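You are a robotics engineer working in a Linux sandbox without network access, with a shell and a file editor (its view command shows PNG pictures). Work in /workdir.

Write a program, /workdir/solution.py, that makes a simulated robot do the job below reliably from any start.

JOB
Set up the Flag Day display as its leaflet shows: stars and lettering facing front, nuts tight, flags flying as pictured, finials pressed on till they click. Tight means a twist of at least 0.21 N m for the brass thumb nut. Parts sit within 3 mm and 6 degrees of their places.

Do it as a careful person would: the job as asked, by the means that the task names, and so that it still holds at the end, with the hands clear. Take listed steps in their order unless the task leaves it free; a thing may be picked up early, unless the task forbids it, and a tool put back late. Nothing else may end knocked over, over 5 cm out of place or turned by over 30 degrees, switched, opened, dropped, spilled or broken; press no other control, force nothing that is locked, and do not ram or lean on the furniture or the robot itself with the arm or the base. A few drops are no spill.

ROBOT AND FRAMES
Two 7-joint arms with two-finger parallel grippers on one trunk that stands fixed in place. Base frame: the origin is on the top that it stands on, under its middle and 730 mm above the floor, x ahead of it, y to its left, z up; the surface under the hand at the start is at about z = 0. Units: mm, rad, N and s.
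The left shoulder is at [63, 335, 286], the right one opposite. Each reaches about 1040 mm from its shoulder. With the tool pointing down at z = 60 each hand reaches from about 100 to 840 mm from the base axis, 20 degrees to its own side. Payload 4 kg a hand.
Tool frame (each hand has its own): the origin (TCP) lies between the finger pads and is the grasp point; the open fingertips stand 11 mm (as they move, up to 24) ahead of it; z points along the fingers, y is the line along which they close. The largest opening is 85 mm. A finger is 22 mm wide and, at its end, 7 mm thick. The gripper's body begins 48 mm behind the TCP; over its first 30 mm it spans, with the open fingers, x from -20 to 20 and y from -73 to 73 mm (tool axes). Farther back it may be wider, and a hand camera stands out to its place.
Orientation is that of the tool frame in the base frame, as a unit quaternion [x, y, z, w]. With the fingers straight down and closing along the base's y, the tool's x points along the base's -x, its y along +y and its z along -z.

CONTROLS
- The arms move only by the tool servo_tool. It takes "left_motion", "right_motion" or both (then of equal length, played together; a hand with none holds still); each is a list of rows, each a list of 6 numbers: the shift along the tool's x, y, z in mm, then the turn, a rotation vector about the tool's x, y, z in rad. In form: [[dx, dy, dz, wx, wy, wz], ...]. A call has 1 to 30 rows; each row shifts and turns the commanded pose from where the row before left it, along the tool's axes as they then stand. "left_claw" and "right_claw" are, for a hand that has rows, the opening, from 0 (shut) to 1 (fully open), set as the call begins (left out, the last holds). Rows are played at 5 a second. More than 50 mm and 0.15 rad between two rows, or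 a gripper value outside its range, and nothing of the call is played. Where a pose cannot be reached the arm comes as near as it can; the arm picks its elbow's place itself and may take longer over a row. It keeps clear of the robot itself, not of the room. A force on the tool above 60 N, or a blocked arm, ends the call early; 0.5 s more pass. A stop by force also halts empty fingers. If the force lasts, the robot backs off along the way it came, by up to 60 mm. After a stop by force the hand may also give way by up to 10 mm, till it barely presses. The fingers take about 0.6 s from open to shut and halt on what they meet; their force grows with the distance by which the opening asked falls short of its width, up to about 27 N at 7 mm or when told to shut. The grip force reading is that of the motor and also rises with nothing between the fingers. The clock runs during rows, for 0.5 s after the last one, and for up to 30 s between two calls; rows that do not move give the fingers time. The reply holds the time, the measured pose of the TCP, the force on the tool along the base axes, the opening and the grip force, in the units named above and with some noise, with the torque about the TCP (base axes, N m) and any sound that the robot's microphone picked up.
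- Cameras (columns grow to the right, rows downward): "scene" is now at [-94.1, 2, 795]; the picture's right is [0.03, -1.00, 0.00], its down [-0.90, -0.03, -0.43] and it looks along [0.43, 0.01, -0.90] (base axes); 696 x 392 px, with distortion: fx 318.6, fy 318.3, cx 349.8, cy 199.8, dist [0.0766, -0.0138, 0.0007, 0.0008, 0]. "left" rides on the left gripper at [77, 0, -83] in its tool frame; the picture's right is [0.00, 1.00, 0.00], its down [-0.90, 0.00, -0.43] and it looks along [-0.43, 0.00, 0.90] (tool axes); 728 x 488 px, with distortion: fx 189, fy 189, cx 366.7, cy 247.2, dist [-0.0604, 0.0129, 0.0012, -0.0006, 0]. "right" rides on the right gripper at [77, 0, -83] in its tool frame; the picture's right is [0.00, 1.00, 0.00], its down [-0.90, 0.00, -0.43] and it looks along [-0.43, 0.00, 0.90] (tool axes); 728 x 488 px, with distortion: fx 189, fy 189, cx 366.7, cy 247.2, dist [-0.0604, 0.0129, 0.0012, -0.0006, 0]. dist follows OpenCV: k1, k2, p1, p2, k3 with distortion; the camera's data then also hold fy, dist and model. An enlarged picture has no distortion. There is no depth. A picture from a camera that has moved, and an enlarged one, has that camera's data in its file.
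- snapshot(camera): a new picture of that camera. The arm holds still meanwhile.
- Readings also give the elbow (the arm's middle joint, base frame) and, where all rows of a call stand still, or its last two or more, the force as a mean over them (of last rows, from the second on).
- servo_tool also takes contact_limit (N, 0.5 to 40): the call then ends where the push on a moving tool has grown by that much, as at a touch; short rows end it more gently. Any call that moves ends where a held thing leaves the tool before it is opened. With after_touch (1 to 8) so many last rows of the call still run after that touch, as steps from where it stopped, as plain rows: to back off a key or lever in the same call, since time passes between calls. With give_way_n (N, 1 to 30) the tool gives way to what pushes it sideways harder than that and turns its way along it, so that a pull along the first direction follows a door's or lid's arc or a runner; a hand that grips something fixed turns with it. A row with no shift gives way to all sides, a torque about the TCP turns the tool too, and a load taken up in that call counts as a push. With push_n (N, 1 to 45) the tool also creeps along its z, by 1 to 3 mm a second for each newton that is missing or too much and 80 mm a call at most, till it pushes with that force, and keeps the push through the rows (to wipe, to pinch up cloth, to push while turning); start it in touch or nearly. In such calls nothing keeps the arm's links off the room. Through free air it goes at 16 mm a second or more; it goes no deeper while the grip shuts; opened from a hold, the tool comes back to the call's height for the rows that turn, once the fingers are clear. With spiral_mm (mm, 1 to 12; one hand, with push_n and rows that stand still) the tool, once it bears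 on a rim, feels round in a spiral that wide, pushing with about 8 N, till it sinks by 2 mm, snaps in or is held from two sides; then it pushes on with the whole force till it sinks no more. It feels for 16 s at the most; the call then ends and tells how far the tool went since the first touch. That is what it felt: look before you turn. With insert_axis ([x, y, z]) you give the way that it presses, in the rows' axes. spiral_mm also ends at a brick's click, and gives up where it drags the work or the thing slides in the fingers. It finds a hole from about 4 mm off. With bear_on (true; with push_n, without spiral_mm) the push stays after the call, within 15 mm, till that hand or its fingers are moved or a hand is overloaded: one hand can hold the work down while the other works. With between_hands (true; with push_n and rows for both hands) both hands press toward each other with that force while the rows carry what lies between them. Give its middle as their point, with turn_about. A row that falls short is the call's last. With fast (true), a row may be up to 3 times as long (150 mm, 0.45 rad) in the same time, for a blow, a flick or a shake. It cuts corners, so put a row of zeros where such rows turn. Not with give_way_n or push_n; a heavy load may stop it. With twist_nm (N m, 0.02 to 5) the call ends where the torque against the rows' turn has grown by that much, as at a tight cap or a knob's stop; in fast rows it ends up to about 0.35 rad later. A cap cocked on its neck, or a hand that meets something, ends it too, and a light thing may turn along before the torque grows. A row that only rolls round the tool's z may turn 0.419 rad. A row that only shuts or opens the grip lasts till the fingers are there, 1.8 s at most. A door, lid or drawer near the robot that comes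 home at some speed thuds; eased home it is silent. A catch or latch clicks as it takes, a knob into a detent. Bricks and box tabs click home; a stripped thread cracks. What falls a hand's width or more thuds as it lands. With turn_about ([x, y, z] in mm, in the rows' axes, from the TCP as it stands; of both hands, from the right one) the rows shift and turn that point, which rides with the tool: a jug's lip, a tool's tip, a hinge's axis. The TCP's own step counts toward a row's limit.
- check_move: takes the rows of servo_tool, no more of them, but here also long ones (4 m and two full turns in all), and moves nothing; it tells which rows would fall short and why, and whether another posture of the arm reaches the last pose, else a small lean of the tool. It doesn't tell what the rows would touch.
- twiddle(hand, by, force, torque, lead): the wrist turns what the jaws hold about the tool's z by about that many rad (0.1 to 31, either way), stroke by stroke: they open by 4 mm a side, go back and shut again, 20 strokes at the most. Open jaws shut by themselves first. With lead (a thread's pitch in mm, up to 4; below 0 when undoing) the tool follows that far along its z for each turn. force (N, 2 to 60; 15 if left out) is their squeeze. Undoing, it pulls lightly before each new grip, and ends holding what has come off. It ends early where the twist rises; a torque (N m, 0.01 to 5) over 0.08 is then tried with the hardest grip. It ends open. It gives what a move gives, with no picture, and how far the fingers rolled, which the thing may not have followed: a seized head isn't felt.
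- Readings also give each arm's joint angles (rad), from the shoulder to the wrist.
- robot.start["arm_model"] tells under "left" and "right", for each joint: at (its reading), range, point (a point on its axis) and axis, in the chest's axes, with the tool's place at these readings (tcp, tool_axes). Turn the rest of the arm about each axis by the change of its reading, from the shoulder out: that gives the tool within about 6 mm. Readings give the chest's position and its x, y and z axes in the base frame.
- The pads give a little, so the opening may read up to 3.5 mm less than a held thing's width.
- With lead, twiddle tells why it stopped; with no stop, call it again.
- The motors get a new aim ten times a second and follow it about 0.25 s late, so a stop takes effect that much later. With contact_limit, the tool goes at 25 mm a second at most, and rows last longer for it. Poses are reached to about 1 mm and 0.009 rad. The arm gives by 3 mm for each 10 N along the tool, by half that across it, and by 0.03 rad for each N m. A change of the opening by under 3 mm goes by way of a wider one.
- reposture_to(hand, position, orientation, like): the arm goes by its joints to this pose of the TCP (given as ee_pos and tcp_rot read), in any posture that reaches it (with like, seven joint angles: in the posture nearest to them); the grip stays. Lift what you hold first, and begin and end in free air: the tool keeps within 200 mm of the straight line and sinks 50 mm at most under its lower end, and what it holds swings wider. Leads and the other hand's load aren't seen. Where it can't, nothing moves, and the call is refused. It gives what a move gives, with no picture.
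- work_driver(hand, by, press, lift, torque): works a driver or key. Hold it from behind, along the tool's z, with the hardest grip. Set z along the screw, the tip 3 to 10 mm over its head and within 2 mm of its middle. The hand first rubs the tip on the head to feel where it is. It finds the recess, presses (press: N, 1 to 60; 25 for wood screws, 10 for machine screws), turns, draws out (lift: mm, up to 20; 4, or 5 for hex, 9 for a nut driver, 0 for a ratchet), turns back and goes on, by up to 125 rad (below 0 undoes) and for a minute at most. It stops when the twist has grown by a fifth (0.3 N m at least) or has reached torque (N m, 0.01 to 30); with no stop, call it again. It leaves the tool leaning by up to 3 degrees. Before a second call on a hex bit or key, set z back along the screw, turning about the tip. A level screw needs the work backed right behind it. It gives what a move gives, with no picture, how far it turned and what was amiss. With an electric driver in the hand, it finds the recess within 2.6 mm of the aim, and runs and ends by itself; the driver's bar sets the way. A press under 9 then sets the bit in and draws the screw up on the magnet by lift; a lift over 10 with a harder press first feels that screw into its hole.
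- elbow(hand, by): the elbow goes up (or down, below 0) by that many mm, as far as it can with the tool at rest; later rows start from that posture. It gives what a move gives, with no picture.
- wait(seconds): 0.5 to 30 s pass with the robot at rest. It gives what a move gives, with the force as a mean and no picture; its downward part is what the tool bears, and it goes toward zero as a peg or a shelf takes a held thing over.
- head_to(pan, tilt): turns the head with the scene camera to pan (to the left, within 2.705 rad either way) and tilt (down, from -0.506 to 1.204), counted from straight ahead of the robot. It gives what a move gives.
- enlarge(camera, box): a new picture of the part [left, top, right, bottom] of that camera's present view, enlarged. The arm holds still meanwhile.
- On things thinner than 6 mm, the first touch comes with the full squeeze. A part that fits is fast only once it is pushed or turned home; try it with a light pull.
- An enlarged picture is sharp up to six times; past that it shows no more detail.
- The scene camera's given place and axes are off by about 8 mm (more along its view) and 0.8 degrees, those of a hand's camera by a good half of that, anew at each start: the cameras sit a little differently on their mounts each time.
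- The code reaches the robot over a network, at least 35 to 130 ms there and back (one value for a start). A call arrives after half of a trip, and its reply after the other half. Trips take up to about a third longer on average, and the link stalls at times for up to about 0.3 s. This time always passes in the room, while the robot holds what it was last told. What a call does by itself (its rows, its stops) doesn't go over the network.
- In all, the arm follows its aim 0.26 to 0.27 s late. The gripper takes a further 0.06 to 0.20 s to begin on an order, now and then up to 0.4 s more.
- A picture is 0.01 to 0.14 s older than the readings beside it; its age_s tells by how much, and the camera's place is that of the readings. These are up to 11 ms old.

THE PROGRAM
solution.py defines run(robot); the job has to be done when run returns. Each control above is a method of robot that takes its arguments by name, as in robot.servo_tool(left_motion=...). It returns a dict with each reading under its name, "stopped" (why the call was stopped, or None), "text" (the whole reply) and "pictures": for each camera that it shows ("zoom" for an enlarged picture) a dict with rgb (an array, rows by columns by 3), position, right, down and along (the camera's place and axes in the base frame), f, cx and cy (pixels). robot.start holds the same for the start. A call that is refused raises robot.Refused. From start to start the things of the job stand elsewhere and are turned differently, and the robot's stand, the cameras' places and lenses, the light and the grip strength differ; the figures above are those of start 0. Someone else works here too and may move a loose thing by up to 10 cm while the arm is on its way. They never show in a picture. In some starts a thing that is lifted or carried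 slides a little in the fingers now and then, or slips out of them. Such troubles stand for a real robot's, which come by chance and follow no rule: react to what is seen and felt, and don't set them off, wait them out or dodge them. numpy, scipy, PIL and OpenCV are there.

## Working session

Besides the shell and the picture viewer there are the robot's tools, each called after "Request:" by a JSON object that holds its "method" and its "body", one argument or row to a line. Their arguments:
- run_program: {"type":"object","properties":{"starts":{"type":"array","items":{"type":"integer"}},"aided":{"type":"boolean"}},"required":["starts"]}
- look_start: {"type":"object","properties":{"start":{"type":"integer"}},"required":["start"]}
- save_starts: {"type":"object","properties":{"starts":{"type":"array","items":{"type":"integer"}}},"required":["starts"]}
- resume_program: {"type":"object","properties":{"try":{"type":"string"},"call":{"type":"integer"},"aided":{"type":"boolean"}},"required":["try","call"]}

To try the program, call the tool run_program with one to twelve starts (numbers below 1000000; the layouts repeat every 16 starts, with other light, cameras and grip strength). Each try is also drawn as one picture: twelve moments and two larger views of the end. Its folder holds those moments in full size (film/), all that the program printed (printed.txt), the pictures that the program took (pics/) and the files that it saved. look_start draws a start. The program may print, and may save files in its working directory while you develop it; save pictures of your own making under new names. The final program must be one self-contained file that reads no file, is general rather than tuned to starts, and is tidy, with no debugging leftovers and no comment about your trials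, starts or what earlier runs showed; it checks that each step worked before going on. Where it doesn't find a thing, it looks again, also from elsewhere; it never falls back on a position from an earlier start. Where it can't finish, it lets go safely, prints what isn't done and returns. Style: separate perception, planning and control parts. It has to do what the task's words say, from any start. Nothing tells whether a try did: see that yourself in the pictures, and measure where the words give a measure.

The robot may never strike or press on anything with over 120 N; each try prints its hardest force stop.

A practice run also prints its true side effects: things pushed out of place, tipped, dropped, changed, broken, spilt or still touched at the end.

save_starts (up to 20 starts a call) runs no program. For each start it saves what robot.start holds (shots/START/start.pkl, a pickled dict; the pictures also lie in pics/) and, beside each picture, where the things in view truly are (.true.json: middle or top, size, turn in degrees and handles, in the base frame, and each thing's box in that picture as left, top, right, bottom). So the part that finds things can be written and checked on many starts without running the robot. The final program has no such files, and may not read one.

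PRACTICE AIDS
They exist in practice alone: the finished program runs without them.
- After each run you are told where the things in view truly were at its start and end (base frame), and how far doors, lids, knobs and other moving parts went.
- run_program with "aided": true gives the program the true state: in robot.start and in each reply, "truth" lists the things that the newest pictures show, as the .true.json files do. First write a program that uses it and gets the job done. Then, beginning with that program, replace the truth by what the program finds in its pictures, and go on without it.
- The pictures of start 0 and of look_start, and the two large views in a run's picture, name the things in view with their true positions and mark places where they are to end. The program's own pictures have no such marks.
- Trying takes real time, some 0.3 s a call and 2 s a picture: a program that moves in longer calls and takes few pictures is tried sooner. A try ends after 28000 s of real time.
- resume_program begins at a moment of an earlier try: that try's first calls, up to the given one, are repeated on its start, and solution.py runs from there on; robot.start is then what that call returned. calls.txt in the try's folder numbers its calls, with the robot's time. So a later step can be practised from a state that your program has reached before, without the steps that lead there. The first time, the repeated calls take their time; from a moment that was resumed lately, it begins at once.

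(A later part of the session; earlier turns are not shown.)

```bash
cd /workdir; cat src/e_job.py
```

```text
# ======================================================================================
# The job
# ======================================================================================

def around(pose, points, margin):
    """The points as the pose carries them, spread out by the margin."""
    return np.vstack([carry(pose, points) + margin * way for way in np.vstack([np.eye(3), -np.eye(3)])])


def square(centre, half, top=0.0):
    return block((centre[0] - half, centre[0] + half), (centre[1] - half, centre[1] + half), (0, top))


class Workplace:
    """The robot at its table: gets the hands about and keeps what is known of the room up to date."""

    def __init__(self, robot):
        self.link = Link(robot)
        self.head, self.hands = Head(self.link), {side: Hand(self.link, side) for side in ("left", "right")}
        self.hand = None        # the hand that is at work; the other one is parked
        self.searches = 0       # how often a part has gone missing
        columns = [hand.arm.boxes(hand.posture)[0] for hand in self.hands.values()]
        self.room = Room(columns, min(-430.0, self.hands["right"].rightmost() - 12))

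    # ---- Getting about ----

    def other(self, hand):
        return self.hands["left" if hand.side == "right" else "right"]

    def obstacles(self, hand=None):
        other = self.other(hand or self.hand)
        return self.room.boxes() + other.arm.boxes(other.posture)

    def travel(self, goal, posture):
        self.hand.travel(goal, posture, self.obstacles())

    def park(self, hand):
        if np.abs(hand.posture - hand.arm.parked)[:6].max() > 0.1:
            hand.travel(hand.arm.forward(hand.arm.parked[None])[0][0], hand.arm.parked, self.obstacles(hand))

    def withdraw(self):
        """Parks the working hand; what it still holds is first lowered onto what lies beneath, and let go."""
        hand = self.hand
        if hand and hand.load:
            hand.feel_towards(shift(z=-hand.tool[2, 3]) @ hand.aim, 3.0)
            hand.set_fingers(hand.opening + 8)
            hand.load = None
            hand.feel_towards(hand.aim @ shift(z=-HOVER), 10.0)
        if hand:
            self.park(hand)

    def take_over(self, hand):
        """Brings that hand into play."""
        if self.hand is not hand:
            if self.hand:
                self.park(self.hand)
            self.hand = hand
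        if not hand.calibrated:
            self.calibrate()

    def go_to_view(self, target, span, **wishes):
        """Brings a camera to where it sees the target: the working hand's or, if that cannot and is free, the other's."""
        first, second = self.hand, self.other(self.hand)
        for hand in [first, second] if first.calibrated and second.calibrated and not first.load else [first]:
            bulk, other = hand.bulk() if hand.load else hand_balls(FULL_OPENING), self.other(hand).arm
            tool, posture, cost = best_viewpoint(hand.arm, target, span, bulk, self.room.boxes() + other.boxes(other.parked), **wishes)
            if np.isfinite(cost):
                if hand is second:
                    self.take_over(hand)
                if not hand.load:
                    hand.set_fingers(FULL_OPENING)
                return self.travel(tool, posture)
        raise Setback("no place to look from")

    # ---- Looking ----

    def look(self, points, screens=()):
        """A view from the working hand that knows what stands in the way."""
        fixed = TRUNK + [leaflet.boxes()[0] for leaflet in self.room.leaflets] + self.room.columns
        return self.hand.look(points, fixed + list(screens))

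    def find_foot(self):
        """Finds the foot and the leaflets with the head's camera."""
        for pan in (-0.15, 0.3, -0.6):
            view = self.head.look(pan)
            leaflets = [Thing(LEAFLET, pose) for pose in find_leaflets(view)]
            view.screens = TRUNK + [box for hand in self.hands.values() for box in hand.arm.boxes(hand.posture)]
            view.screens += [leaflet.boxes()[0] for leaflet in leaflets]
            fits = [fit for _, fit in find_on_table(view, [standing(FOOT)], lambda point: 100 < point[0] < 650)]
            if fits and leaflets:
                self.room.foot, self.room.leaflets = Thing(FOOT, max(fits, key=lambda fit: fit.count).pose), leaflets
                return
        raise Setback("the foot is not in sight")

    def calibrate(self):
        """Measures where the hand's camera really sits, and where the foot is, from views around the foot."""
        hand, foot, views = self.hand, self.room.foot, []
        span = max([260] + [box.corners()[:, 2].max() + 170 for box in boxes_of(self.room.mounted)])
        for offset, azimuth in ((0, -90), (-75, 180), (75, 180), (0, 90)):
            self.go_to_view(foot.pose[:3, 3] + offset * Y, span, azimuth=azimuth * DEG)
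            if hand.camera.wood is None:
                hand.look()
            views.append(self.look(around(foot.pose, FOOT.points, 30), boxes_of(self.room.mounted)))
        guesses = [fit.pose for view in views[1:3] for _, fit in find_on_table(view, [standing(FOOT)])] if not self.room.mounted else []
        fit, mount = search_mount(views, hand.mount, [foot.pose] + sorted(guesses, key=lambda pose: distance(pose, foot.pose))[:2])
        for view in views:
            view.pose = view.tool @ mount
        pose = face_by_holes(FOOT, views, fit.pose) if not self.room.mounted else fit.pose
        if not fit.holds(0.6) or pose is None:
            raise Setback("the foot is not clear in the pictures")
        fit, hand.mount = fit_mount(views, mount, pose)
        trace("calibrated", fit.pose, fit)
        hand.calibrated = True
        self.room.move_foot(fit.pose)

    def refind_display(self):
        """Looks from two sides whether the foot, with what is mounted on it, has been moved, and where to."""
        def refined(pose):
            for view, screens in zip(views, fixed):
                view.screens = screens + [box.moved(pose @ inverse(foot.pose)) for box in boxes_of(self.room.mounted)]
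            return fit_on_table(FOOT, views, pose, 6)

        foot, views = self.room.foot, []
        span, asides = (320, (-0.7, 0.7)) if self.hand.load in (PLINTH, ARCH) else (400, (0.0,))    # these block the view ahead
        for azimuth in (-90, 90):
            self.go_to_view(foot.pose[:3, 3], span, azimuth=azimuth * DEG, asides=asides)
            views.append(self.look(square(foot.pose[:3, 3], 230), self.hand.load_boxes()))
        fixed, top = [view.screens for view in views], [foot, *self.room.mounted[:2]][-1]
        raised = (top.shape, shift(z=top.pose[2, 3]))
        found = [fit.pose for view in views for _, fit in find_on_table(view, [raised], lambda point: np.linalg.norm(point - top.pose[:3, 3]) < 170)]
        found = [min((pose, pose @ turn(np.pi * Z)), key=lambda option: angle_between(option, top.pose)) for pose in found]
        fit = max((refined(pose @ inverse(top.pose) @ foot.pose) for pose in [top.pose] + found), key=lambda option: option.score)
        trace("display", inverse(foot.pose) @ fit.pose, fit, show=(views[0], FOOT, fit.pose))
        if fit.holds(0.7) and np.linalg.norm(carry(fit.pose, FOOT.points) - carry(foot.pose, FOOT.points), axis=1).max() > 2:
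            self.room.move_foot(fit.pose)

    def on_free_table(self, point):
        behind = any(y > 0 and abs(x) < LEAFLET_HALF for x, y, _ in (carry(inverse(leaflet.pose), point) for leaflet in self.room.leaflets))
        near = 30 < point[0] < 720 and point[1] < self.room.foot.pose[1, 3] + 500
        return near and not behind and self.room.foot.boxes()[0].gaps(point) > 5

    def note(self, outline, fit, views):
        """Enters a loose part that was seen, or sharpens what is known of it."""
        thing = Thing(PLAQUE if outline is PLAQUE_IN_HOLDER else outline, fit.pose, fit.score, outline)
        if outline is ARCH:
            thing.pose = face_by_holes(ARCH, views, fit.pose)
        elif outline is PLAQUE_IN_HOLDER:
            thing.pose = face_by_lettering(views, fit.pose) if fit.holds(0.85, 0.6) and fit.count > 22 else None
        elif outline is PLAQUE:
            faced = face_by_stars(views, fit.pose)
            thing.pose, thing.face_known = (fit.pose, False) if faced is None else (faced, True)
        if thing.pose is None:
            return
        same = [known for known in self.room.known(thing.shape) if np.linalg.norm(known.middle() - thing.middle()) < 16]
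        if all(known.certainty < thing.certainty for known in same):
            self.room.loose = [known for known in self.room.loose if known not in same] + [thing]
            if outline is PLAQUE_IN_HOLDER:
                self.room.stands[HOLDER] = self.room.known(PLAQUE)[0].pose @ shift(z=-HOLDER_FLOOR)

    def overlook(self, centre, azimuth=None, half=170):
        """A view of the table around that spot."""
        self.go_to_view(centre * (1, 1, 0), 330, azimuth=azimuth)
        return self.look(square(centre, half), self.room.screens())

    def scan(self, centre):
        """Notes the parts that stand around that spot."""
        view = self.overlook(centre)
        for shapes in ([PLINTH], [ARCH], [NUT, FINIAL], [PLAQUE]):
            for outline, fit in find_on_table(view, [standing(shape) for shape in shapes], self.on_free_table):
                trace("seen", outline.name, fit.pose, fit)
                self.note(outline, fit, [view])

    def examine(self, thing):
        """Looks from two sides how a loose part really lies; forgets it if it is not there."""
        shape, views = thing.shape, []
        flag = shape in FLAGS.values()
        across = unit(np.cross(Z, thing.pose[:3, 2]) if flag else thing.pose[:3, 1] * (1, 1, 0) + 0.2 * Y)
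        try:
            for side in (across, -across):
                self.go_to_view(thing.middle(), 210 + shape.reach, side=side)
                views.append(self.look(around(thing.pose, shape.points, 85 if flag else 25), self.room.screens()))
        finally:
            self.room.loose.remove(thing)
        props = self.room.stand_boxes() + boxes_of(self.room.things())
        if flag:
            outline, fit = shape, locate_fallen_flag(shape, views, thing.pose)
        else:
            outline, fit = locate_loose(shape, views, thing.pose, self.room.stand_boxes(), props)
        if shape is PLAQUE and HOLDER in self.room.stands:
            slanted = locate_on_rim(views, self.room.stands[HOLDER])
            outline, fit = (shape, slanted) if slanted.support > fit.support + 0.03 else (outline, fit)
        trace("examined", outline.name, fit.pose, fit, show=(views[0], outline, fit.pose))
        trace("examined", show=(views[1], outline, fit.pose))
        if fit.holds(0.62):
            self.note(outline, fit, views)

    def scan_rack(self):
        centre, views = self.room.foot.pose[:3, 3] - 270 * Y, []
        for dx in (90, -90):
            self.go_to_view(centre + (dx, 110, 100), 300, azimuth=-90 * DEG)
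            views.append(self.look(square(centre, 190, 190), boxes_of(self.room.mounted)))
        found = find_rack(views, np.arange(60, 620, 2.0), np.arange(centre[1] - 220, centre[1] + 150, 2.0))
        rack = self.room.stands.get(RACK)
        if len(filled_slots(views, found)) > max(2, 0 if rack is None else len(filled_slots(views, rack))):
            rack = found
        if rack is None:
            raise Setback("the rack of flags is not in sight")
        slots = filled_slots(views, rack)
        trace("rack", rack, slots)
        self.room.loose = [thing for thing in self.room.loose if thing.shape not in FLAGS.values() or thing.certainty]
        self.room.loose += [Thing(FLAGS[RACK_ORDER[k]], rack @ rack_slot(k)) for k in slots]
        self.room.stands[RACK] = rack
        beyond = RACK.moved(rack).corners()[:, 1].min() - BANNER_LENGTH
        edge = find_table_edge(views, np.arange(beyond - 250, beyond, 2.0))
        trace("edge", edge, beyond)
        self.room.right_limit = min(self.room.right_limit, beyond - 30 if edge is None else edge + 5)

    def spots_from(self, near):
        """Spots that cover the table, from that one outwards."""
        spots = [np.array([x, self.room.foot.pose[1, 3] + dy, 0.0]) for x, dy in product((190, 420), (-220, -20, 180, 380))]
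        return [near] + sorted(spots, key=lambda spot: np.linalg.norm(spot - near))

    def survey(self):
        for hand in self.hands.values():
            self.park(hand)
        self.find_foot()
        with suppress(Setback):     # its camera is best measured while the foot is bare
            self.take_over(self.hands["left"])
        self.take_over(self.hands["right"])
        foot = self.room.foot.pose[:3, 3]
        for dx, dy in ((110, 0), (-130, 0), (-40, 250)):
            self.scan(foot + (dx, dy, 0))
        self.scan_rack()
        for spot in self.spots_from(foot + (-100, 100, 0))[:6]:
            if any(self.room.missing(shape, self.room.things()) for shape in KIT if shape not in FLAGS.values()):
                with suppress(Setback):
                    self.scan(spot)
        for thing in self.room.things():
            trace(thing.shape.name, thing.pose, thing.certainty)

    def look_again(self, shape, near):
        """Looks for a missing part, from ever other sides: near that spot, and everywhere if there is no other one to go on with."""
        def unclaimed(point):
            return self.on_free_table(point) and all(np.linalg.norm((point - thing.middle())[:2]) > 12 for thing in self.room.loose)

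        def likely_poses(spot, azimuth):
            if shape in FLAGS.values():
                return find_fallen_staff(shape, self.overlook(spot, azimuth, 250), unclaimed)
            found = find_on_table(self.overlook(spot, azimuth), ways_to_lie(shape), unclaimed)
            return [fit.pose for _, fit in sorted(found, key=lambda pair: -pair[1].score)[:2]]

        self.searches += 1
        if shape in FLAGS.values():
            self.scan_rack()
            if not self.room.missing(shape, self.room.things()):
                return
        known, spots = len(self.room.known(shape)), self.spots_from(near)
        itinerary = [(0.0, near), (2.0, near)] + ([] if known else list(product((0.0, 2.0), spots[1:])))
        for azimuth, spot in itinerary:
            with suppress(Setback):
                for pose in likely_poses(spot, azimuth + self.searches):
                    trace("seen", shape.name, pose)
                    self.room.loose.append(Thing(shape, pose))
                    self.examine(self.room.loose[-1])
                    if len(self.room.known(shape)) > known:
                        return

    def sight_flag(self, step, finial=None):
        """Where the flag of that step really is and how its banner flies; None if it, or the finial on it, is not there."""
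        flag = Thing(step.shape, sagged(step.goal(), SOCKET_DEPTH / 2))
        banner, normal = flag.boxes()[1], self.room.foot.pose[:3, 1]
< truncated lines 274-521 >
...:
                self.centre_by_feel()
            elif attempt:
                self.stir(1.9 * attempt)
            trace("stirred" if attempt else "down", self.offset())
            if self.offset()[2, 3] > 6:
                hand.feel_towards(self.tool_for(shift(z=3)), 5.0, 2.0)
            touched = hand.press_towards(self.tool_for(shift(z=min(self.offset()[2, 3], 0) - 6)), 4.0 + 0.5 * attempt)
            trace("home", self.offset())
            if self.offset()[2, 3] < -2.5:      # it has slid past its seat
                break
            leeway = min(2.5 + attempt * (0.5 if on_studs else 3.0), 9.0)       # it may have slid in the fingers unseen
            if touched and self.offset()[2, 3] < leeway:
                return
        raise Setback(f"the {self.step.name} does not come home")

    def slot_in(self):
        """Sets the plaque in with its held end first, and draws that end against the end of the slot."""
        hand, end = self.hand, np.sign(inverse(self.hand.in_hand)[0, 3]) * X

        def slanted(inset, height, angle):
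            return frame((PLAQUE_HALF - inset) * end + height * Z) @ turn(angle * np.cross(Z, end)) @ frame(-PLAQUE_HALF * end)

        self.enter(slanted(6, 0, 6 * DEG), 4.0)
        for height, angle, force in ((5, 6 * DEG, 4.0), (1, 0.0, 4.0), (-3, 0.0, 6.0)):
            inset = PLAQUE_HALF - carry(inverse(self.goal()) @ hand.aim @ hand.in_hand, PLAQUE_HALF * end) @ end
            hand.feel_towards(self.tool_for(slanted(inset + 0.5, height, angle)), force, 1.0)
            touched = hand.press_towards(frame((inset + 5) * self.goal()[:3, :3] @ end) @ hand.aim, 2.5)
            trace("drawn", self.offset())
        if not touched or self.offset()[2, 3] > 6:
            raise Setback(f"the {self.step.name} does not settle in its slot")

    def press_on(self):
        """Presses the finial on till it clicks: as it is held, and if it slides in the fingers, on its point."""
        hand, clicks = self.hand, self.place.link.clicks
        for depth, force in ((5.5, 11.0), (9.0, 14.0)):
            touched = hand.press_towards(self.tool_for(shift(z=-depth)), force)
            trace("pressed", force, self.offset())
            if self.place.link.clicks > clicks:
                return
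        if not touched or np.linalg.norm(self.offset()[:3, 3]) > 2.5:
            raise Setback(f"the {self.step.name} does not go onto the staff")
        hand.set_fingers(self.step.width + 5)
        hand.load = None
        for force in (16.0, 26.0):
            tips, over = hand.aim @ shift(z=fingertip(4)), self.goal() @ shift(z=FINIAL_HEIGHT + 12)
            hand.glide(frame(over[:3, 3] - tips[:3, 3]) @ hand.aim, 10.0)
            hand.set_fingers(4.0)
            hand.press_towards(frame(-26 * self.way_out) @ hand.aim, force)
            if self.place.link.clicks > clicks:
                return hand.move_by(12 * self.way_out)
        raise Setback(f"the {self.step.name} does not click")

    def screw_down(self):
        """Turns the nut, which is held on the start of its thread, stroke by stroke till it is tight."""
        hand, width, goal, lead = self.hand, self.step.width, self.goal(), THREAD_PITCH / (2 * np.pi)
        back, forth = free_roll(hand.arm, hand.posture, hand_balls(width + 9) + (0, 0, -3, 0), self.place.obstacles())
        trace("roll", back, forth)
        if forth - back < 0.7:
            raise Setback(f"no room to turn the {self.step.name}")
        first = [self.tool_for(shift(z=THREAD_LENGTH - 0.5 - lead * roll) @ turn(-roll * Z))
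                 for roll in np.arange(0, min(forth, 3.0) + 0.01, 0.13)]
        hand.play(rows_through([hand.aim] + first))
        turned = roll = 0.13 * (len(first) - 1)
        hand.load, seated = None, False
        for _ in range(int(75 / (forth - back)) + 3):
            height = 0.0 if seated else max(THREAD_LENGTH - lead * turned, 0.0)
            start = goal @ shift(z=height) @ turn(-back * Z) @ grip_at(2.3, 0, 0, 0, width).tool
            there = hand.aim @ turn((back - roll) * Z)
            hand.play([STILL] * 2 + rolling_rows(back - roll) + rows_between(there, start, 5.0), width + 8)
            if seated:
                hand.squeeze()
                twists = []
                for _ in range(int(min(2.4, forth - back) / 0.15)):
                    hand.play(rolling_rows(0.15), 0.0)
                    twists.append(-hand.reading("torque") @ hand.tool[:3, 2])
                trace("twists", np.array(twists))
                if max(twists) > TIGHT:
                    return
                roll, seated = back + 0.15 * len(twists), False
            else:
                reply = hand.play([STILL] * 3 + rolling_rows(forth - back, min(height, lead * (forth - back))), 0.0, twist_nm=0.16)
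                roll = back + (-heading(inverse(goal @ turn(-back * Z)) @ hand.tool @ TOOL_DOWN) + 0.3) % (2 * np.pi) - 0.3
                turned, seated = turned + roll - back, bool(reply["stopped"])
                trace("stroke", turned, hand.posture, hand.reading("elbow"))
                if not hand.holds(width):
                    raise Setback(f"the {self.step.name} is not on its stud")
        raise Setback(f"the {self.step.name} does not get tight")

    def insert(self):
        if self.shape is PLAQUE:
            self.slot_in()
        elif self.shape is NUT:
            self.touch_off()
            self.enter(np.eye(4), 1.3)
            self.screw_down()
        elif self.shape is FINIAL:
            if abs(self.hand.in_hand[1, 2]) > TIPPED:
                raise BadGrip(f"the {self.step.name} has tipped in the fingers")
            self.enter(np.eye(4), 3.0, rounds=(2, 2, 3))
            self.press_on()
        else:
            self.enter(np.eye(4), 6.0)
            self.slide_home()

    def turn_flag(self, plan, angle):
        """Turns a flag in its socket by its finial."""
        hand, finial = self.hand, plan.pick.part
        self.way_out = finial[:3, 2]
        hand.set_fingers(self.step.width + self.step.play)
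        self.place.travel(plan.pick.hover, plan.pick.posture)
        hand.feel_towards(finial @ plan.grip.tool, 3.0)
        if distance(hand.tool, finial @ plan.grip.tool) < 5:
            hand.squeeze()
        if hand.holds(self.step.width):
            hand.glide(finial @ turn(angle * Z) @ plan.grip.tool, 1.0)
        self.let_go()

    def back_out(self):
        """Draws the held part out of its seat, if it is in or near it."""
        x, y, height = self.offset()[:3, 3]
        if np.hypot(x, y) < 25 and -30 < height < self.step.entry + 15:
            self.hand.feel_towards(frame((self.step.entry + 20 - height) * self.way_out) @ self.hand.aim, 10.0)

    def seat(self):
        for attempt in range(4):
            try:
                if attempt == 2:
                    self.place.refind_display()
                self.hover(self.goal() if attempt else None)
                checkpoint(self.place, step=self.step, like=self.like)
                return self.insert()
            except Setback as setback:
                trace("setback while seating:", setback)
                if isinstance(setback, BadGrip) or not self.hand.load or not self.hand.holds(self.step.width):
                    raise
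                self.back_out()
        raise Setback(f"the {self.step.name} cannot be seated")

    def inspect(self):
        """Checks that the part sits in its place, and enters it as mounted; or else, if it is there at all, as loose."""
        goal = self.step.goal() @ self.like
        if self.shape in FLAGS.values():
            self.step.thing = Thing(self.shape, sagged(goal, SOCKET_DEPTH / 2))
            self.room.mounted.append(self.step.thing)
            try:
                pose = self.place.sight_flag(self.step)
            finally:
                self.room.mounted.pop()
                self.step.thing = None
        elif self.shape is FINIAL:
            pose = goal
        else:
            screens = boxes_of(thing for thing in [self.room.foot] + self.room.mounted if self.shape is not PLINTH)
            view = self.place.look(around(goal, self.shape.points, 12), screens)
            fit = locate_seated(self.shape, view, goal)
            trace("inspect", self.step.name, goal, fit, show=(view, self.shape, fit.pose))
            pose = fit.pose if fit.holds(0.3) else None
        true_state(self.place, self.step)
        if pose is None:
            raise Setback(f"the {self.step.name} is not seen in its place")
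        askew = (inverse(goal) @ pose)[2, 3] > 2.8 or goal[:3, 2] @ pose[:3, 2] < np.cos(4.5 * DEG)
        if askew and self.shape is not NUT and not self.step.retaken:
            trace("MISPLACED", inverse(goal) @ pose)
            self.step.retaken = True
            self.room.loose.append(Thing(self.shape, pose, np.inf))
            raise Setback(f"the {self.step.name} sits askew")
        if self.shape in FLAGS.values():
            goal = sagged(goal, SOCKET_DEPTH / 2) @ turn(heading(inverse(goal) @ pose) * Z)
        self.step.thing = Thing(self.shape, goal)
        self.room.mounted.append(self.step.thing)

    def break_off(self):
        """After a setback: frees the hand, and returns the spot near which the part should be."""
        hand = self.hand
        if self.grip:
            self.grip.cost += 0.15      # so that another one gets its turn
        if hand.load and hand.holds(self.step.width):
            try:
                self.put_back()
            except Setback as setback:
                trace("not put back:", setback)
                hand.feel_towards(shift(z=45) @ hand.aim, 10.0)
                self.set_down()
        else:
            hand.load = None
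            hand.set_fingers(max(self.step.width, hand.opening) + 5)
            hand.feel_towards(frame(40 * self.way_out) @ hand.aim, 10.0)
        return hand.tool[:3, 3] * (1, 1, 0)


class Job:
    """Goes through the leaflet's steps, and tries again after setbacks."""
    SETBACKS = 10       # in a row
    DETOURS = 16        # in all

    def __init__(self, robot):
        self.place = Workplace(robot)
        self.arms = [hand.arm for hand in self.place.hands.values()]
        self.foot, self.stages = leaflet_steps()
        self.handling = None
        self.last_spot = None       # where a part was last missed
        self.detours = 0

    def persist(self, action):
        for remaining in reversed(range(self.SETBACKS)):
            try:
                return action()
            except Setback as setback:
                trace("SETBACK", setback)
                if self.handling:
                    handling, self.handling = self.handling, None
                    self.last_spot = handling.break_off()
                if not remaining:
                    raise

    def do_one_of(self, steps):
        place, room, shape = self.place, self.place.room, steps[0].shape
        checkpoint(place)
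        if room.missing(shape, room.things()) and (self.last_spot is not None or not room.known(shape)):
            place.look_again(shape, room.foot.pose[:3, 3] if self.last_spot is None else self.last_spot)
        self.last_spot = None
        if not room.known(shape):
            raise DeadEnd(f"no part for the {steps[0].name} is to be found")
        things = room.known(shape)[:len(steps)]
        plan = plan_stage(self.arms, self.tolls(), steps, things, room) if things[0].face_known else None
        if plan is None:
            return self.make_ready(steps[0], things[0])
        handling = self.fetch(plan)
        handling.seat()
        handling.let_go()
        self.handling, self.last_spot = None, plan.step.goal()[:3, 3]
        handling.inspect()
        self.last_spot = None

    def fetch(self, plan):
        trace("plan", plan.step.name, plan.arm.side, plan.cost, plan.grip.tool, plan.step.goal())
        self.place.take_over(self.place.hands[plan.arm.side])
        self.handling = Handling(self.place, plan.step)
        self.handling.fetch(plan)
        return self.handling

    def make_ready(self, step, thing):
        """Moves or turns a part that cannot be seated from where it lies."""
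        room = self.place.room
        plan = plan_detour(self.arms, self.tolls(), step, thing, room)
        self.detours += 1
        if self.detours > self.DETOURS:
            raise DeadEnd(f"the part for the {step.name} cannot be made ready")
        if plan is None:
            room.loose.remove(thing)
            raise Setback(f"the part for the {step.name} cannot be got at")
        handling = self.fetch(plan)
        handling.source, handling.taken_at = replace(plan.thing, pose=plan.step.seat, outline=None), None
        handling.put_back()
        self.handling, self.last_spot = None, plan.step.seat[:3, 3]
        if not (step.shape in FLAGS.values() and upright(plan.step.seat)):
            self.place.examine(room.loose[-1])

    def do_all(self):
        if self.foot.thing is None:
            self.persist(self.place.survey)
            self.foot.thing = self.place.room.foot
        for steps in self.stages:
            while todo := [step for step in steps if step.thing is None]:
                self.persist(lambda: self.do_one_of(todo))
        checkpoint(self.place)
        for tolerance in STRAIGHT:
            if not any([self.persist(lambda: self.straighten(finial, tolerance)) for finial in self.stages[-1]]):
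                return
        raise Setback("the flags do not stay straight")

    def straighten(self, finial, tolerance):
        """Looks how the flag under that finial flies and, if need be, turns it. Returns whether it had to."""
        place, flag = self.place, finial.base
        pose = place.sight_flag(flag, finial.thing)
        if pose is None:
            raise Setback(f"the {flag.name} is not seen with its finial")
        flag.thing.pose = pose
        finial.thing.pose, twist = finial.goal(), flag.twist()
        trace("twist", flag.name, twist / DEG)
        true_state(place, flag)
        if abs(twist) < tolerance:
            return False
        plan = plan_regrip(self.arms, self.tolls(), finial, place.room)
        place.take_over(place.hands[plan.arm.side])
        self.handling = Handling(place, finial)
        self.handling.turn_flag(plan, -twist)
        self.handling, flag.thing.pose = None, pose @ turn(-twist * Z)
        return True

    def tolls(self):
        """What it costs to bring each hand into play."""
        return {side: 0.0 if hand is self.place.hand else 0.25 if hand.calibrated else 0.5 for side, hand in self.place.hands.items()}

    def undone(self):
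        return [step.name for steps in self.stages for step in steps if step.thing is None]


def run(robot):
    job = Job(robot)
    try:
        job.do_all()
    except (Setback, DeadEnd) as reason:
        trace('STOPPED', reason)
        print(f"Stopped, because {reason}. Not done: {', '.join(job.undone()) or 'the last check'}.")
    with suppress(Setback):
        job.place.withdraw()
```

```bash
cd /workdir; sed -n 270,525p src/e_job.py
```

```text
    def sight_flag(self, step, finial=None):
        """Where the flag of that step really is and how its banner flies; None if it, or the finial on it, is not there."""
        flag = Thing(step.shape, sagged(step.goal(), SOCKET_DEPTH / 2))
        banner, normal = flag.boxes()[1], self.room.foot.pose[:3, 1]
        top = carry(flag.pose @ finial_seat(flag.shape.colour), FINIAL.points)
        screens = boxes_of(thing for thing in self.room.mounted if thing not in (step.thing, finial))
        best, needed = None, 0.45
        for attempt in range(3):
            if attempt or not self.hand.sees(np.vstack([banner.corners(), top]), normal):
                azimuth = (None, 90 * DEG, -90 * DEG)[attempt]
                self.go_to_view(banner.pose[:3, 3], 190 + 40 * attempt, azimuth=azimuth, across=normal, asides=(0.0, -0.8, 0.8))
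            view = self.look(np.vstack([around(flag.pose, flag.shape.points, 15), around(np.eye(4), top, 8), banner.corners()]), screens)
            fits = fit_crowned_staff(flag.shape, view, flag.pose) if finial else [fit_mounted_staff(flag.shape, view, flag.pose)]
            pose, agreement = find_banner(flag.shape, view, fits[0].pose)
            trace("flag", *fits, inverse(flag.pose) @ pose, agreement, show=(view, flag.shape, fits[0].pose))
            if all(fit.holds(0.4) for fit in fits) and agreement > needed:
                best, needed = pose, agreement
            if needed > (0.85 if finial else 0.45):
                break
        return best


class Handling:
    """Takes one part, in the working hand, from where it lies to the seat of its step."""

    def __init__(self, place, step):
        self.place, self.room, self.hand = place, place.room, place.hand
        self.step, self.shape = step, step.shape
        self.like = np.eye(4)       # how the part is to be turned in its seat, among the turns that are alike
        self.correction = np.eye(4)     # takes the seat to where the hand's camera sees it
        self.source = None          # the part as it lay
        self.grip = None            # the grip that was tried on it
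        self.taken_at = None        # the tool's pose when it took the part
        self.way_out = Z            # the way the hand came in

    def goal(self):
        return self.correction @ self.step.goal() @ self.like

    def offset(self):
        """Where the held part is, in the frame of its seat."""
        return inverse(self.goal()) @ self.hand.held

    def tool_for(self, offset):
        return self.goal() @ offset @ inverse(self.hand.in_hand)

    # ---- Taking and letting go ----

    def fetch(self, plan):
        hand, thing, grip = self.hand, plan.thing, plan.grip.tool
        hand.set_fingers(self.step.width + self.step.play)
        self.place.travel(plan.pick.hover, plan.pick.posture)
        self.room.loose.remove(thing)
        view = hand.look(around(thing.pose, self.shape.points, 12), boxes_of([self.room.foot] + self.room.mounted) + self.room.stand_boxes())
        if self.shape in FLAGS.values() and upright(thing.pose):
            view.screens += thing.boxes()[1:]
            fit, needed = fit_staff(self.shape, view, plan.pick.part, -150, 0.008), 0.55
        else:
            fit, needed = fit_on_table(thing.outline or self.shape, [view], plan.pick.part, 8), 0.62
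        trace("pick", self.step.name, plan.pick.part, fit, show=(view, self.shape, fit.pose))
        if not fit.holds(needed, 0.3 * (self.shape in (PLINTH, ARCH))) or distance(fit.pose, thing.pose) > 8:
            raise Setback(f"the part for the {self.step.name} is not where it was")
        self.room.loose = [other for other in self.room.loose if not thing.overlaps(other)]
        goal, self.way_out = fit.pose @ grip, unit(plan.pick.hover[:3, 3] - (plan.pick.part @ grip)[:3, 3])
        self.grip = plan.grip
        hand.feel_towards(goal, 6.0)
        if distance(hand.tool, goal) > 4:
            raise Setback(f"the fingers met something on their way to the part for the {self.step.name}")
        hand.squeeze()
        if not hand.holds(self.step.width):
            raise Setback(f"the fingers missed the part for the {self.step.name}")
        self.source, self.taken_at = replace(thing, pose=fit.pose), hand.tool
        hand.load, hand.in_hand = self.shape, frame((inverse(hand.tool) @ goal)[:3, 3] * (1, 0, 1)) @ inverse(grip)
        hand.move_by(self.source.way_out(), 10.0)

    def let_go(self):
        hand = self.hand
        under_banner = hand.load in FLAGS.values() and carry(inverse(hand.held), hand.pads)[2] < self.shape.height - BANNER_HEIGHT
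        hand.set_fingers(max(self.step.width, hand.opening) + 5)
        hand.load = None
        hand.move_by(HOVER * (-hand.tool[:3, 2] if under_banner else self.way_out))

    def put_back(self):
        """Sets the held part down where it was taken from."""
        back = Handling(self.place, self.step.towards(self.source.pose))
        back.hover()
        if back.step.entry > 1:
            back.enter(np.eye(4), 4.0)
        self.hand.feel_towards(frame(-8 * back.way_out) @ back.tool_for(LEVEL), 4.0, 1.5)
        back.let_go()
        self.room.loose.append(replace(self.source, pose=back.goal()))

    def set_down(self):
        """Lowers the part, as it is held, onto a free spot of the table."""
        hand, bulk = self.hand, self.hand.bulk()
        lowest = (carry(hand.tool, bulk[:, :3])[:, 2] - bulk[:, 3]).min()
        centred = shift(*-carry(hand.held, self.shape.middle)[:2], 30 - lowest) @ hand.tool
        tools = np.array([on_table(x, y, yaw) @ centred for (x, y, _), yaw in product(self.room.free_spots(), np.arange(8) * 45 * DEG)])
        costs, postures = rate(hand.arm, tools[:, None], bulk, self.place.obstacles())
        if not np.isfinite(costs.min()):
            raise DeadEnd(f"there is no room to set the {self.step.name} down")
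        self.place.travel(tools[costs.argmin()], postures[costs.argmin()])
        hand.feel_towards(shift(z=-45) @ hand.aim, 3.0, 2.0)
        self.way_out = Z
        self.let_go()

    # ---- Measuring ----

    def sight_held_staff(self):
        """Finds the held flag's staff in a close picture of its lower end; if that is not where it was, in a wide one first."""
        def locate(in_hand, margin, swing):
            screens = boxes_of(self.room.mounted) + [Box.spanning((-12, 12), (-6, 6), (-20, 24)).moved(hand.tool)]
            view = self.place.look(around(hand.tool @ in_hand, np.outer((0, 90), Z), margin), screens)
            fit = locate_held_staff(self.shape, view, view.tool @ in_hand, hand.pads, swing)
            trace("staff", inverse(view.tool @ hand.in_hand) @ fit.pose, fit, show=(view, self.shape, fit.pose))
            return view, fit

        hand = self.hand
        sights = [locate(hand.in_hand, 26, 35.0)]
        if not sights[0][1].holds(0.73, 0.33):
            wide, rough = locate(hand.in_hand, 75, 110.0)
            if distance(rough.pose, sights[0][1].pose) > 5:
                sights.append(locate(inverse(wide.tool) @ rough.pose, 26, 8.0))
        return max(sights, key=lambda sight: sight[1].support + sight[1].weakest)

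    def measure_grip(self, slide=2.0):
        """Measures how the part sits in the fingers; slide is how far it may have slid along its own z.
        Returns how far that is from what was thought."""
        hand, shape, before = self.hand, self.shape, self.hand.in_hand
        if not hand.holds(self.step.width):
            raise Setback(f"the {self.step.name} slipped out of the fingers")
        if shape in FLAGS.values():
            view, fit = self.sight_held_staff()
        else:
            view = self.place.look(around(hand.held, shape.points, 12), boxes_of(self.room.mounted))
            fit = locate_held(shape, view, view.tool @ hand.in_hand, hand.pads, slide)
        trace("in hand", inverse(view.tool @ hand.in_hand) @ fit.pose, fit, show=(view, shape, fit.pose))
        if fit.holds(0.5):
            hand.in_hand = inverse(view.tool) @ fit.pose
        return np.linalg.norm(carry(hand.in_hand, shape.points) - carry(before, shape.points), axis=1).max()

    def measure_base(self):
        """Measures the part that this one goes on, in the same pose of the hand. Returns whether it is plainly in its place."""
        if not self.step.base:
            return True
        base, seat = self.step.base.thing, self.step.goal()
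        screens = self.hand.load_boxes()
        screens += boxes_of(thing for thing in self.room.mounted if thing is not base and (base.shape is FOOT or thing.shape is not PLINTH))
        if base.shape in FLAGS.values():
            view = self.place.look(carry(seat, block((-25, 25), (-25, 25), (-60, 30))), screens + base.boxes()[1:])
            fit, play = fit_staff(base.shape, view, base.pose, SOCKET_DEPTH / 2, 0.003), 11.0
        else:
            view = self.place.look(around(base.pose, base.shape.points, 10), screens)
            fit, play = fit_pose(base.shape, [view], base.pose, base.pose, (1, 1, 0, 0, 0, 0.01), 4), 2.2
        trace("base", (inverse(seat) @ fit.pose @ inverse(base.pose) @ seat)[:3, 3], fit, show=(view, base.shape, fit.pose))
        near = distance(fit.pose @ inverse(base.pose) @ seat, seat) < play
        self.correction = fit.pose @ inverse(base.pose) if near and fit.holds(0.5) else np.eye(4)
        return near and fit.holds(0.65)

    def hover(self, tried=None):
        """Brings the held part over its seat, and measures both there."""
        doubted = False
        for _ in range(5):
            reach = plan_hover(self.hand.arm, self.step, inverse(self.hand.in_hand), self.place.obstacles(), tried)
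            self.like, self.way_out = inverse(self.step.goal()) @ reach.part, self.step.way_out()
            self.place.travel(reach.hover, reach.posture)
            moved = self.measure_grip()
            if self.taken_at is not None and self.shape in FLAGS.values() and moved < 4:
                self.source.pose = self.taken_at @ self.hand.in_hand
            self.taken_at = None
            if moved > 7:
                continue
            if self.measure_base() or doubted:
                return
            self.place.refind_display()
            doubted = True
        raise Setback(f"the {self.step.name} cannot be brought over its seat")

    # ---- Seating ----

    def enter(self, stance, depth, rounds=(2, 8, 14)):
        """Feels the held part, in that pose relative to its seat, into the seat's mouth and that much deeper.
        rounds tells how many spots are tried from one measuring to the next."""
        hand, mouth = self.hand, self.step.entry
        leeway = 12.0 if self.shape in (PLAQUE, *FLAGS.values()) else 5.0       # how far it may have slid in the fingers unseen

        def tool_at(height):
            return self.tool_for(stance @ shift(*search.aim, height))

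        for number, pecks in enumerate(rounds):
            if number:
                hand.move_by(18 * self.way_out)
                self.measure_grip(0.4)
                self.measure_base()
            search = HoleSearch()
            hand.feel_towards(tool_at(mouth + 3), 4.0)
            for peck in range(pecks):
                top = tool_at((inverse(stance) @ self.offset())[2, 3] + 1.5 * (peck > 0))
                rows = rows_between(hand.aim, top, 3.0) + [STILL] + rows_between(top, tool_at(mouth - depth - 2.5), 0.8)
                hand.play(rows[:29] + [STILL], contact_limit=3.0)
                *spot, height = (inverse(stance) @ self.offset())[:3, 3]
                trace("enter", search.aim, inverse(stance) @ self.offset())
                if not hand.holds(self.step.width):
                    raise Setback(f"the {self.step.name} slipped out of the fingers")
                if height < mouth - depth:
                    hand.in_hand = hand.in_hand @ shift(*-(spot + search.aim) / 2)
                    return
                if height > mouth + leeway:
                    raise Setback(f"something is in the way of the {self.step.name}")
                search.missed_at(np.array(spot))
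            if abs(mouth - height) > 0.9 and self.shape not in (PLINTH, ARCH):      # these two rock on their studs
                hand.in_hand = hand.in_hand @ shift(z=mouth - height)
        raise Setback(f"the {self.step.name} does not go in")

    def touch_off(self):
        """Touches the top of the stud beside the nut's bore, which tells how far the nut stands out of the fingers."""
        hand, mouth, beside = self.hand, self.step.entry, frame(4 * self.hand.tool[:3, 1])
        hand.feel_towards(beside @ self.tool_for(shift(z=mouth + 4)), 3.0)
        if not hand.press_towards(beside @ self.tool_for(shift(z=mouth - 6)), 2.5):
            raise Setback(f"the stud for the {self.step.name} is not felt")
        trace("touch off", self.offset())
        hand.in_hand = hand.in_hand @ shift(z=mouth - self.offset()[2, 3])
        hand.move_by(4 * self.way_out)
        self.measure_grip(0.1)

    def centre_by_feel(self):
        """Lifts a part that has caught on the studs' shoulders, and feels for the middle of its play on them."""
        hand, middle = self.hand, self.offset()[:3, 3] + 2 * Z

        def stop_towards(way):
            hand.feel_towards(self.tool_for(frame(middle + 3.5 * way)), 3.0, 0.5)
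            return self.offset()[:3, 3]

        hand.glide(self.tool_for(frame(middle)))
        for axis in (X, Y):
            middle += ((stop_towards(axis) + stop_towards(-axis)) / 2 - middle) @ axis * axis
        hand.in_hand = hand.in_hand @ shift(*-middle[:2])
        hand.glide(self.tool_for(shift(z=middle[2])))

    def stir(self, phase):
        """Moves a part that has caught to and fro, in ever other directions, while it bears lightly on what holds it up."""
        height, offsets = self.offset()[2, 3], []
        for beat in range(1, 29):
            size, course = min(1, (28 - beat) / 3), 0.13 * beat + phase
            sway = 1.2 * size * np.sin(beat * np.pi / 4) * np.array([np.cos(course), np.sin(course)])
            rocking = size * (0.01 * np.sin(0.33 * beat + phase) * Y + 0.02 * np.sin(0.55 * beat) * Z)
            offsets.append(shift(*sway, height - min(0.4 * beat, 1.0 + 0.04 * beat)) @ turn(rocking))
        self.hand.play(rows_through([self.hand.aim] + [self.tool_for(offset) for offset in offsets]))

    def slide_home(self):
        hand, on_studs = self.hand, self.shape in (PLINTH, ARCH)
        for attempt in range(10):
            if attempt % 2 and on_studs:
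                self.centre_by_feel()
            elif attempt:
                self.stir(1.9 * attempt)
            trace("stirred" if attempt else "down", self.offset())
```

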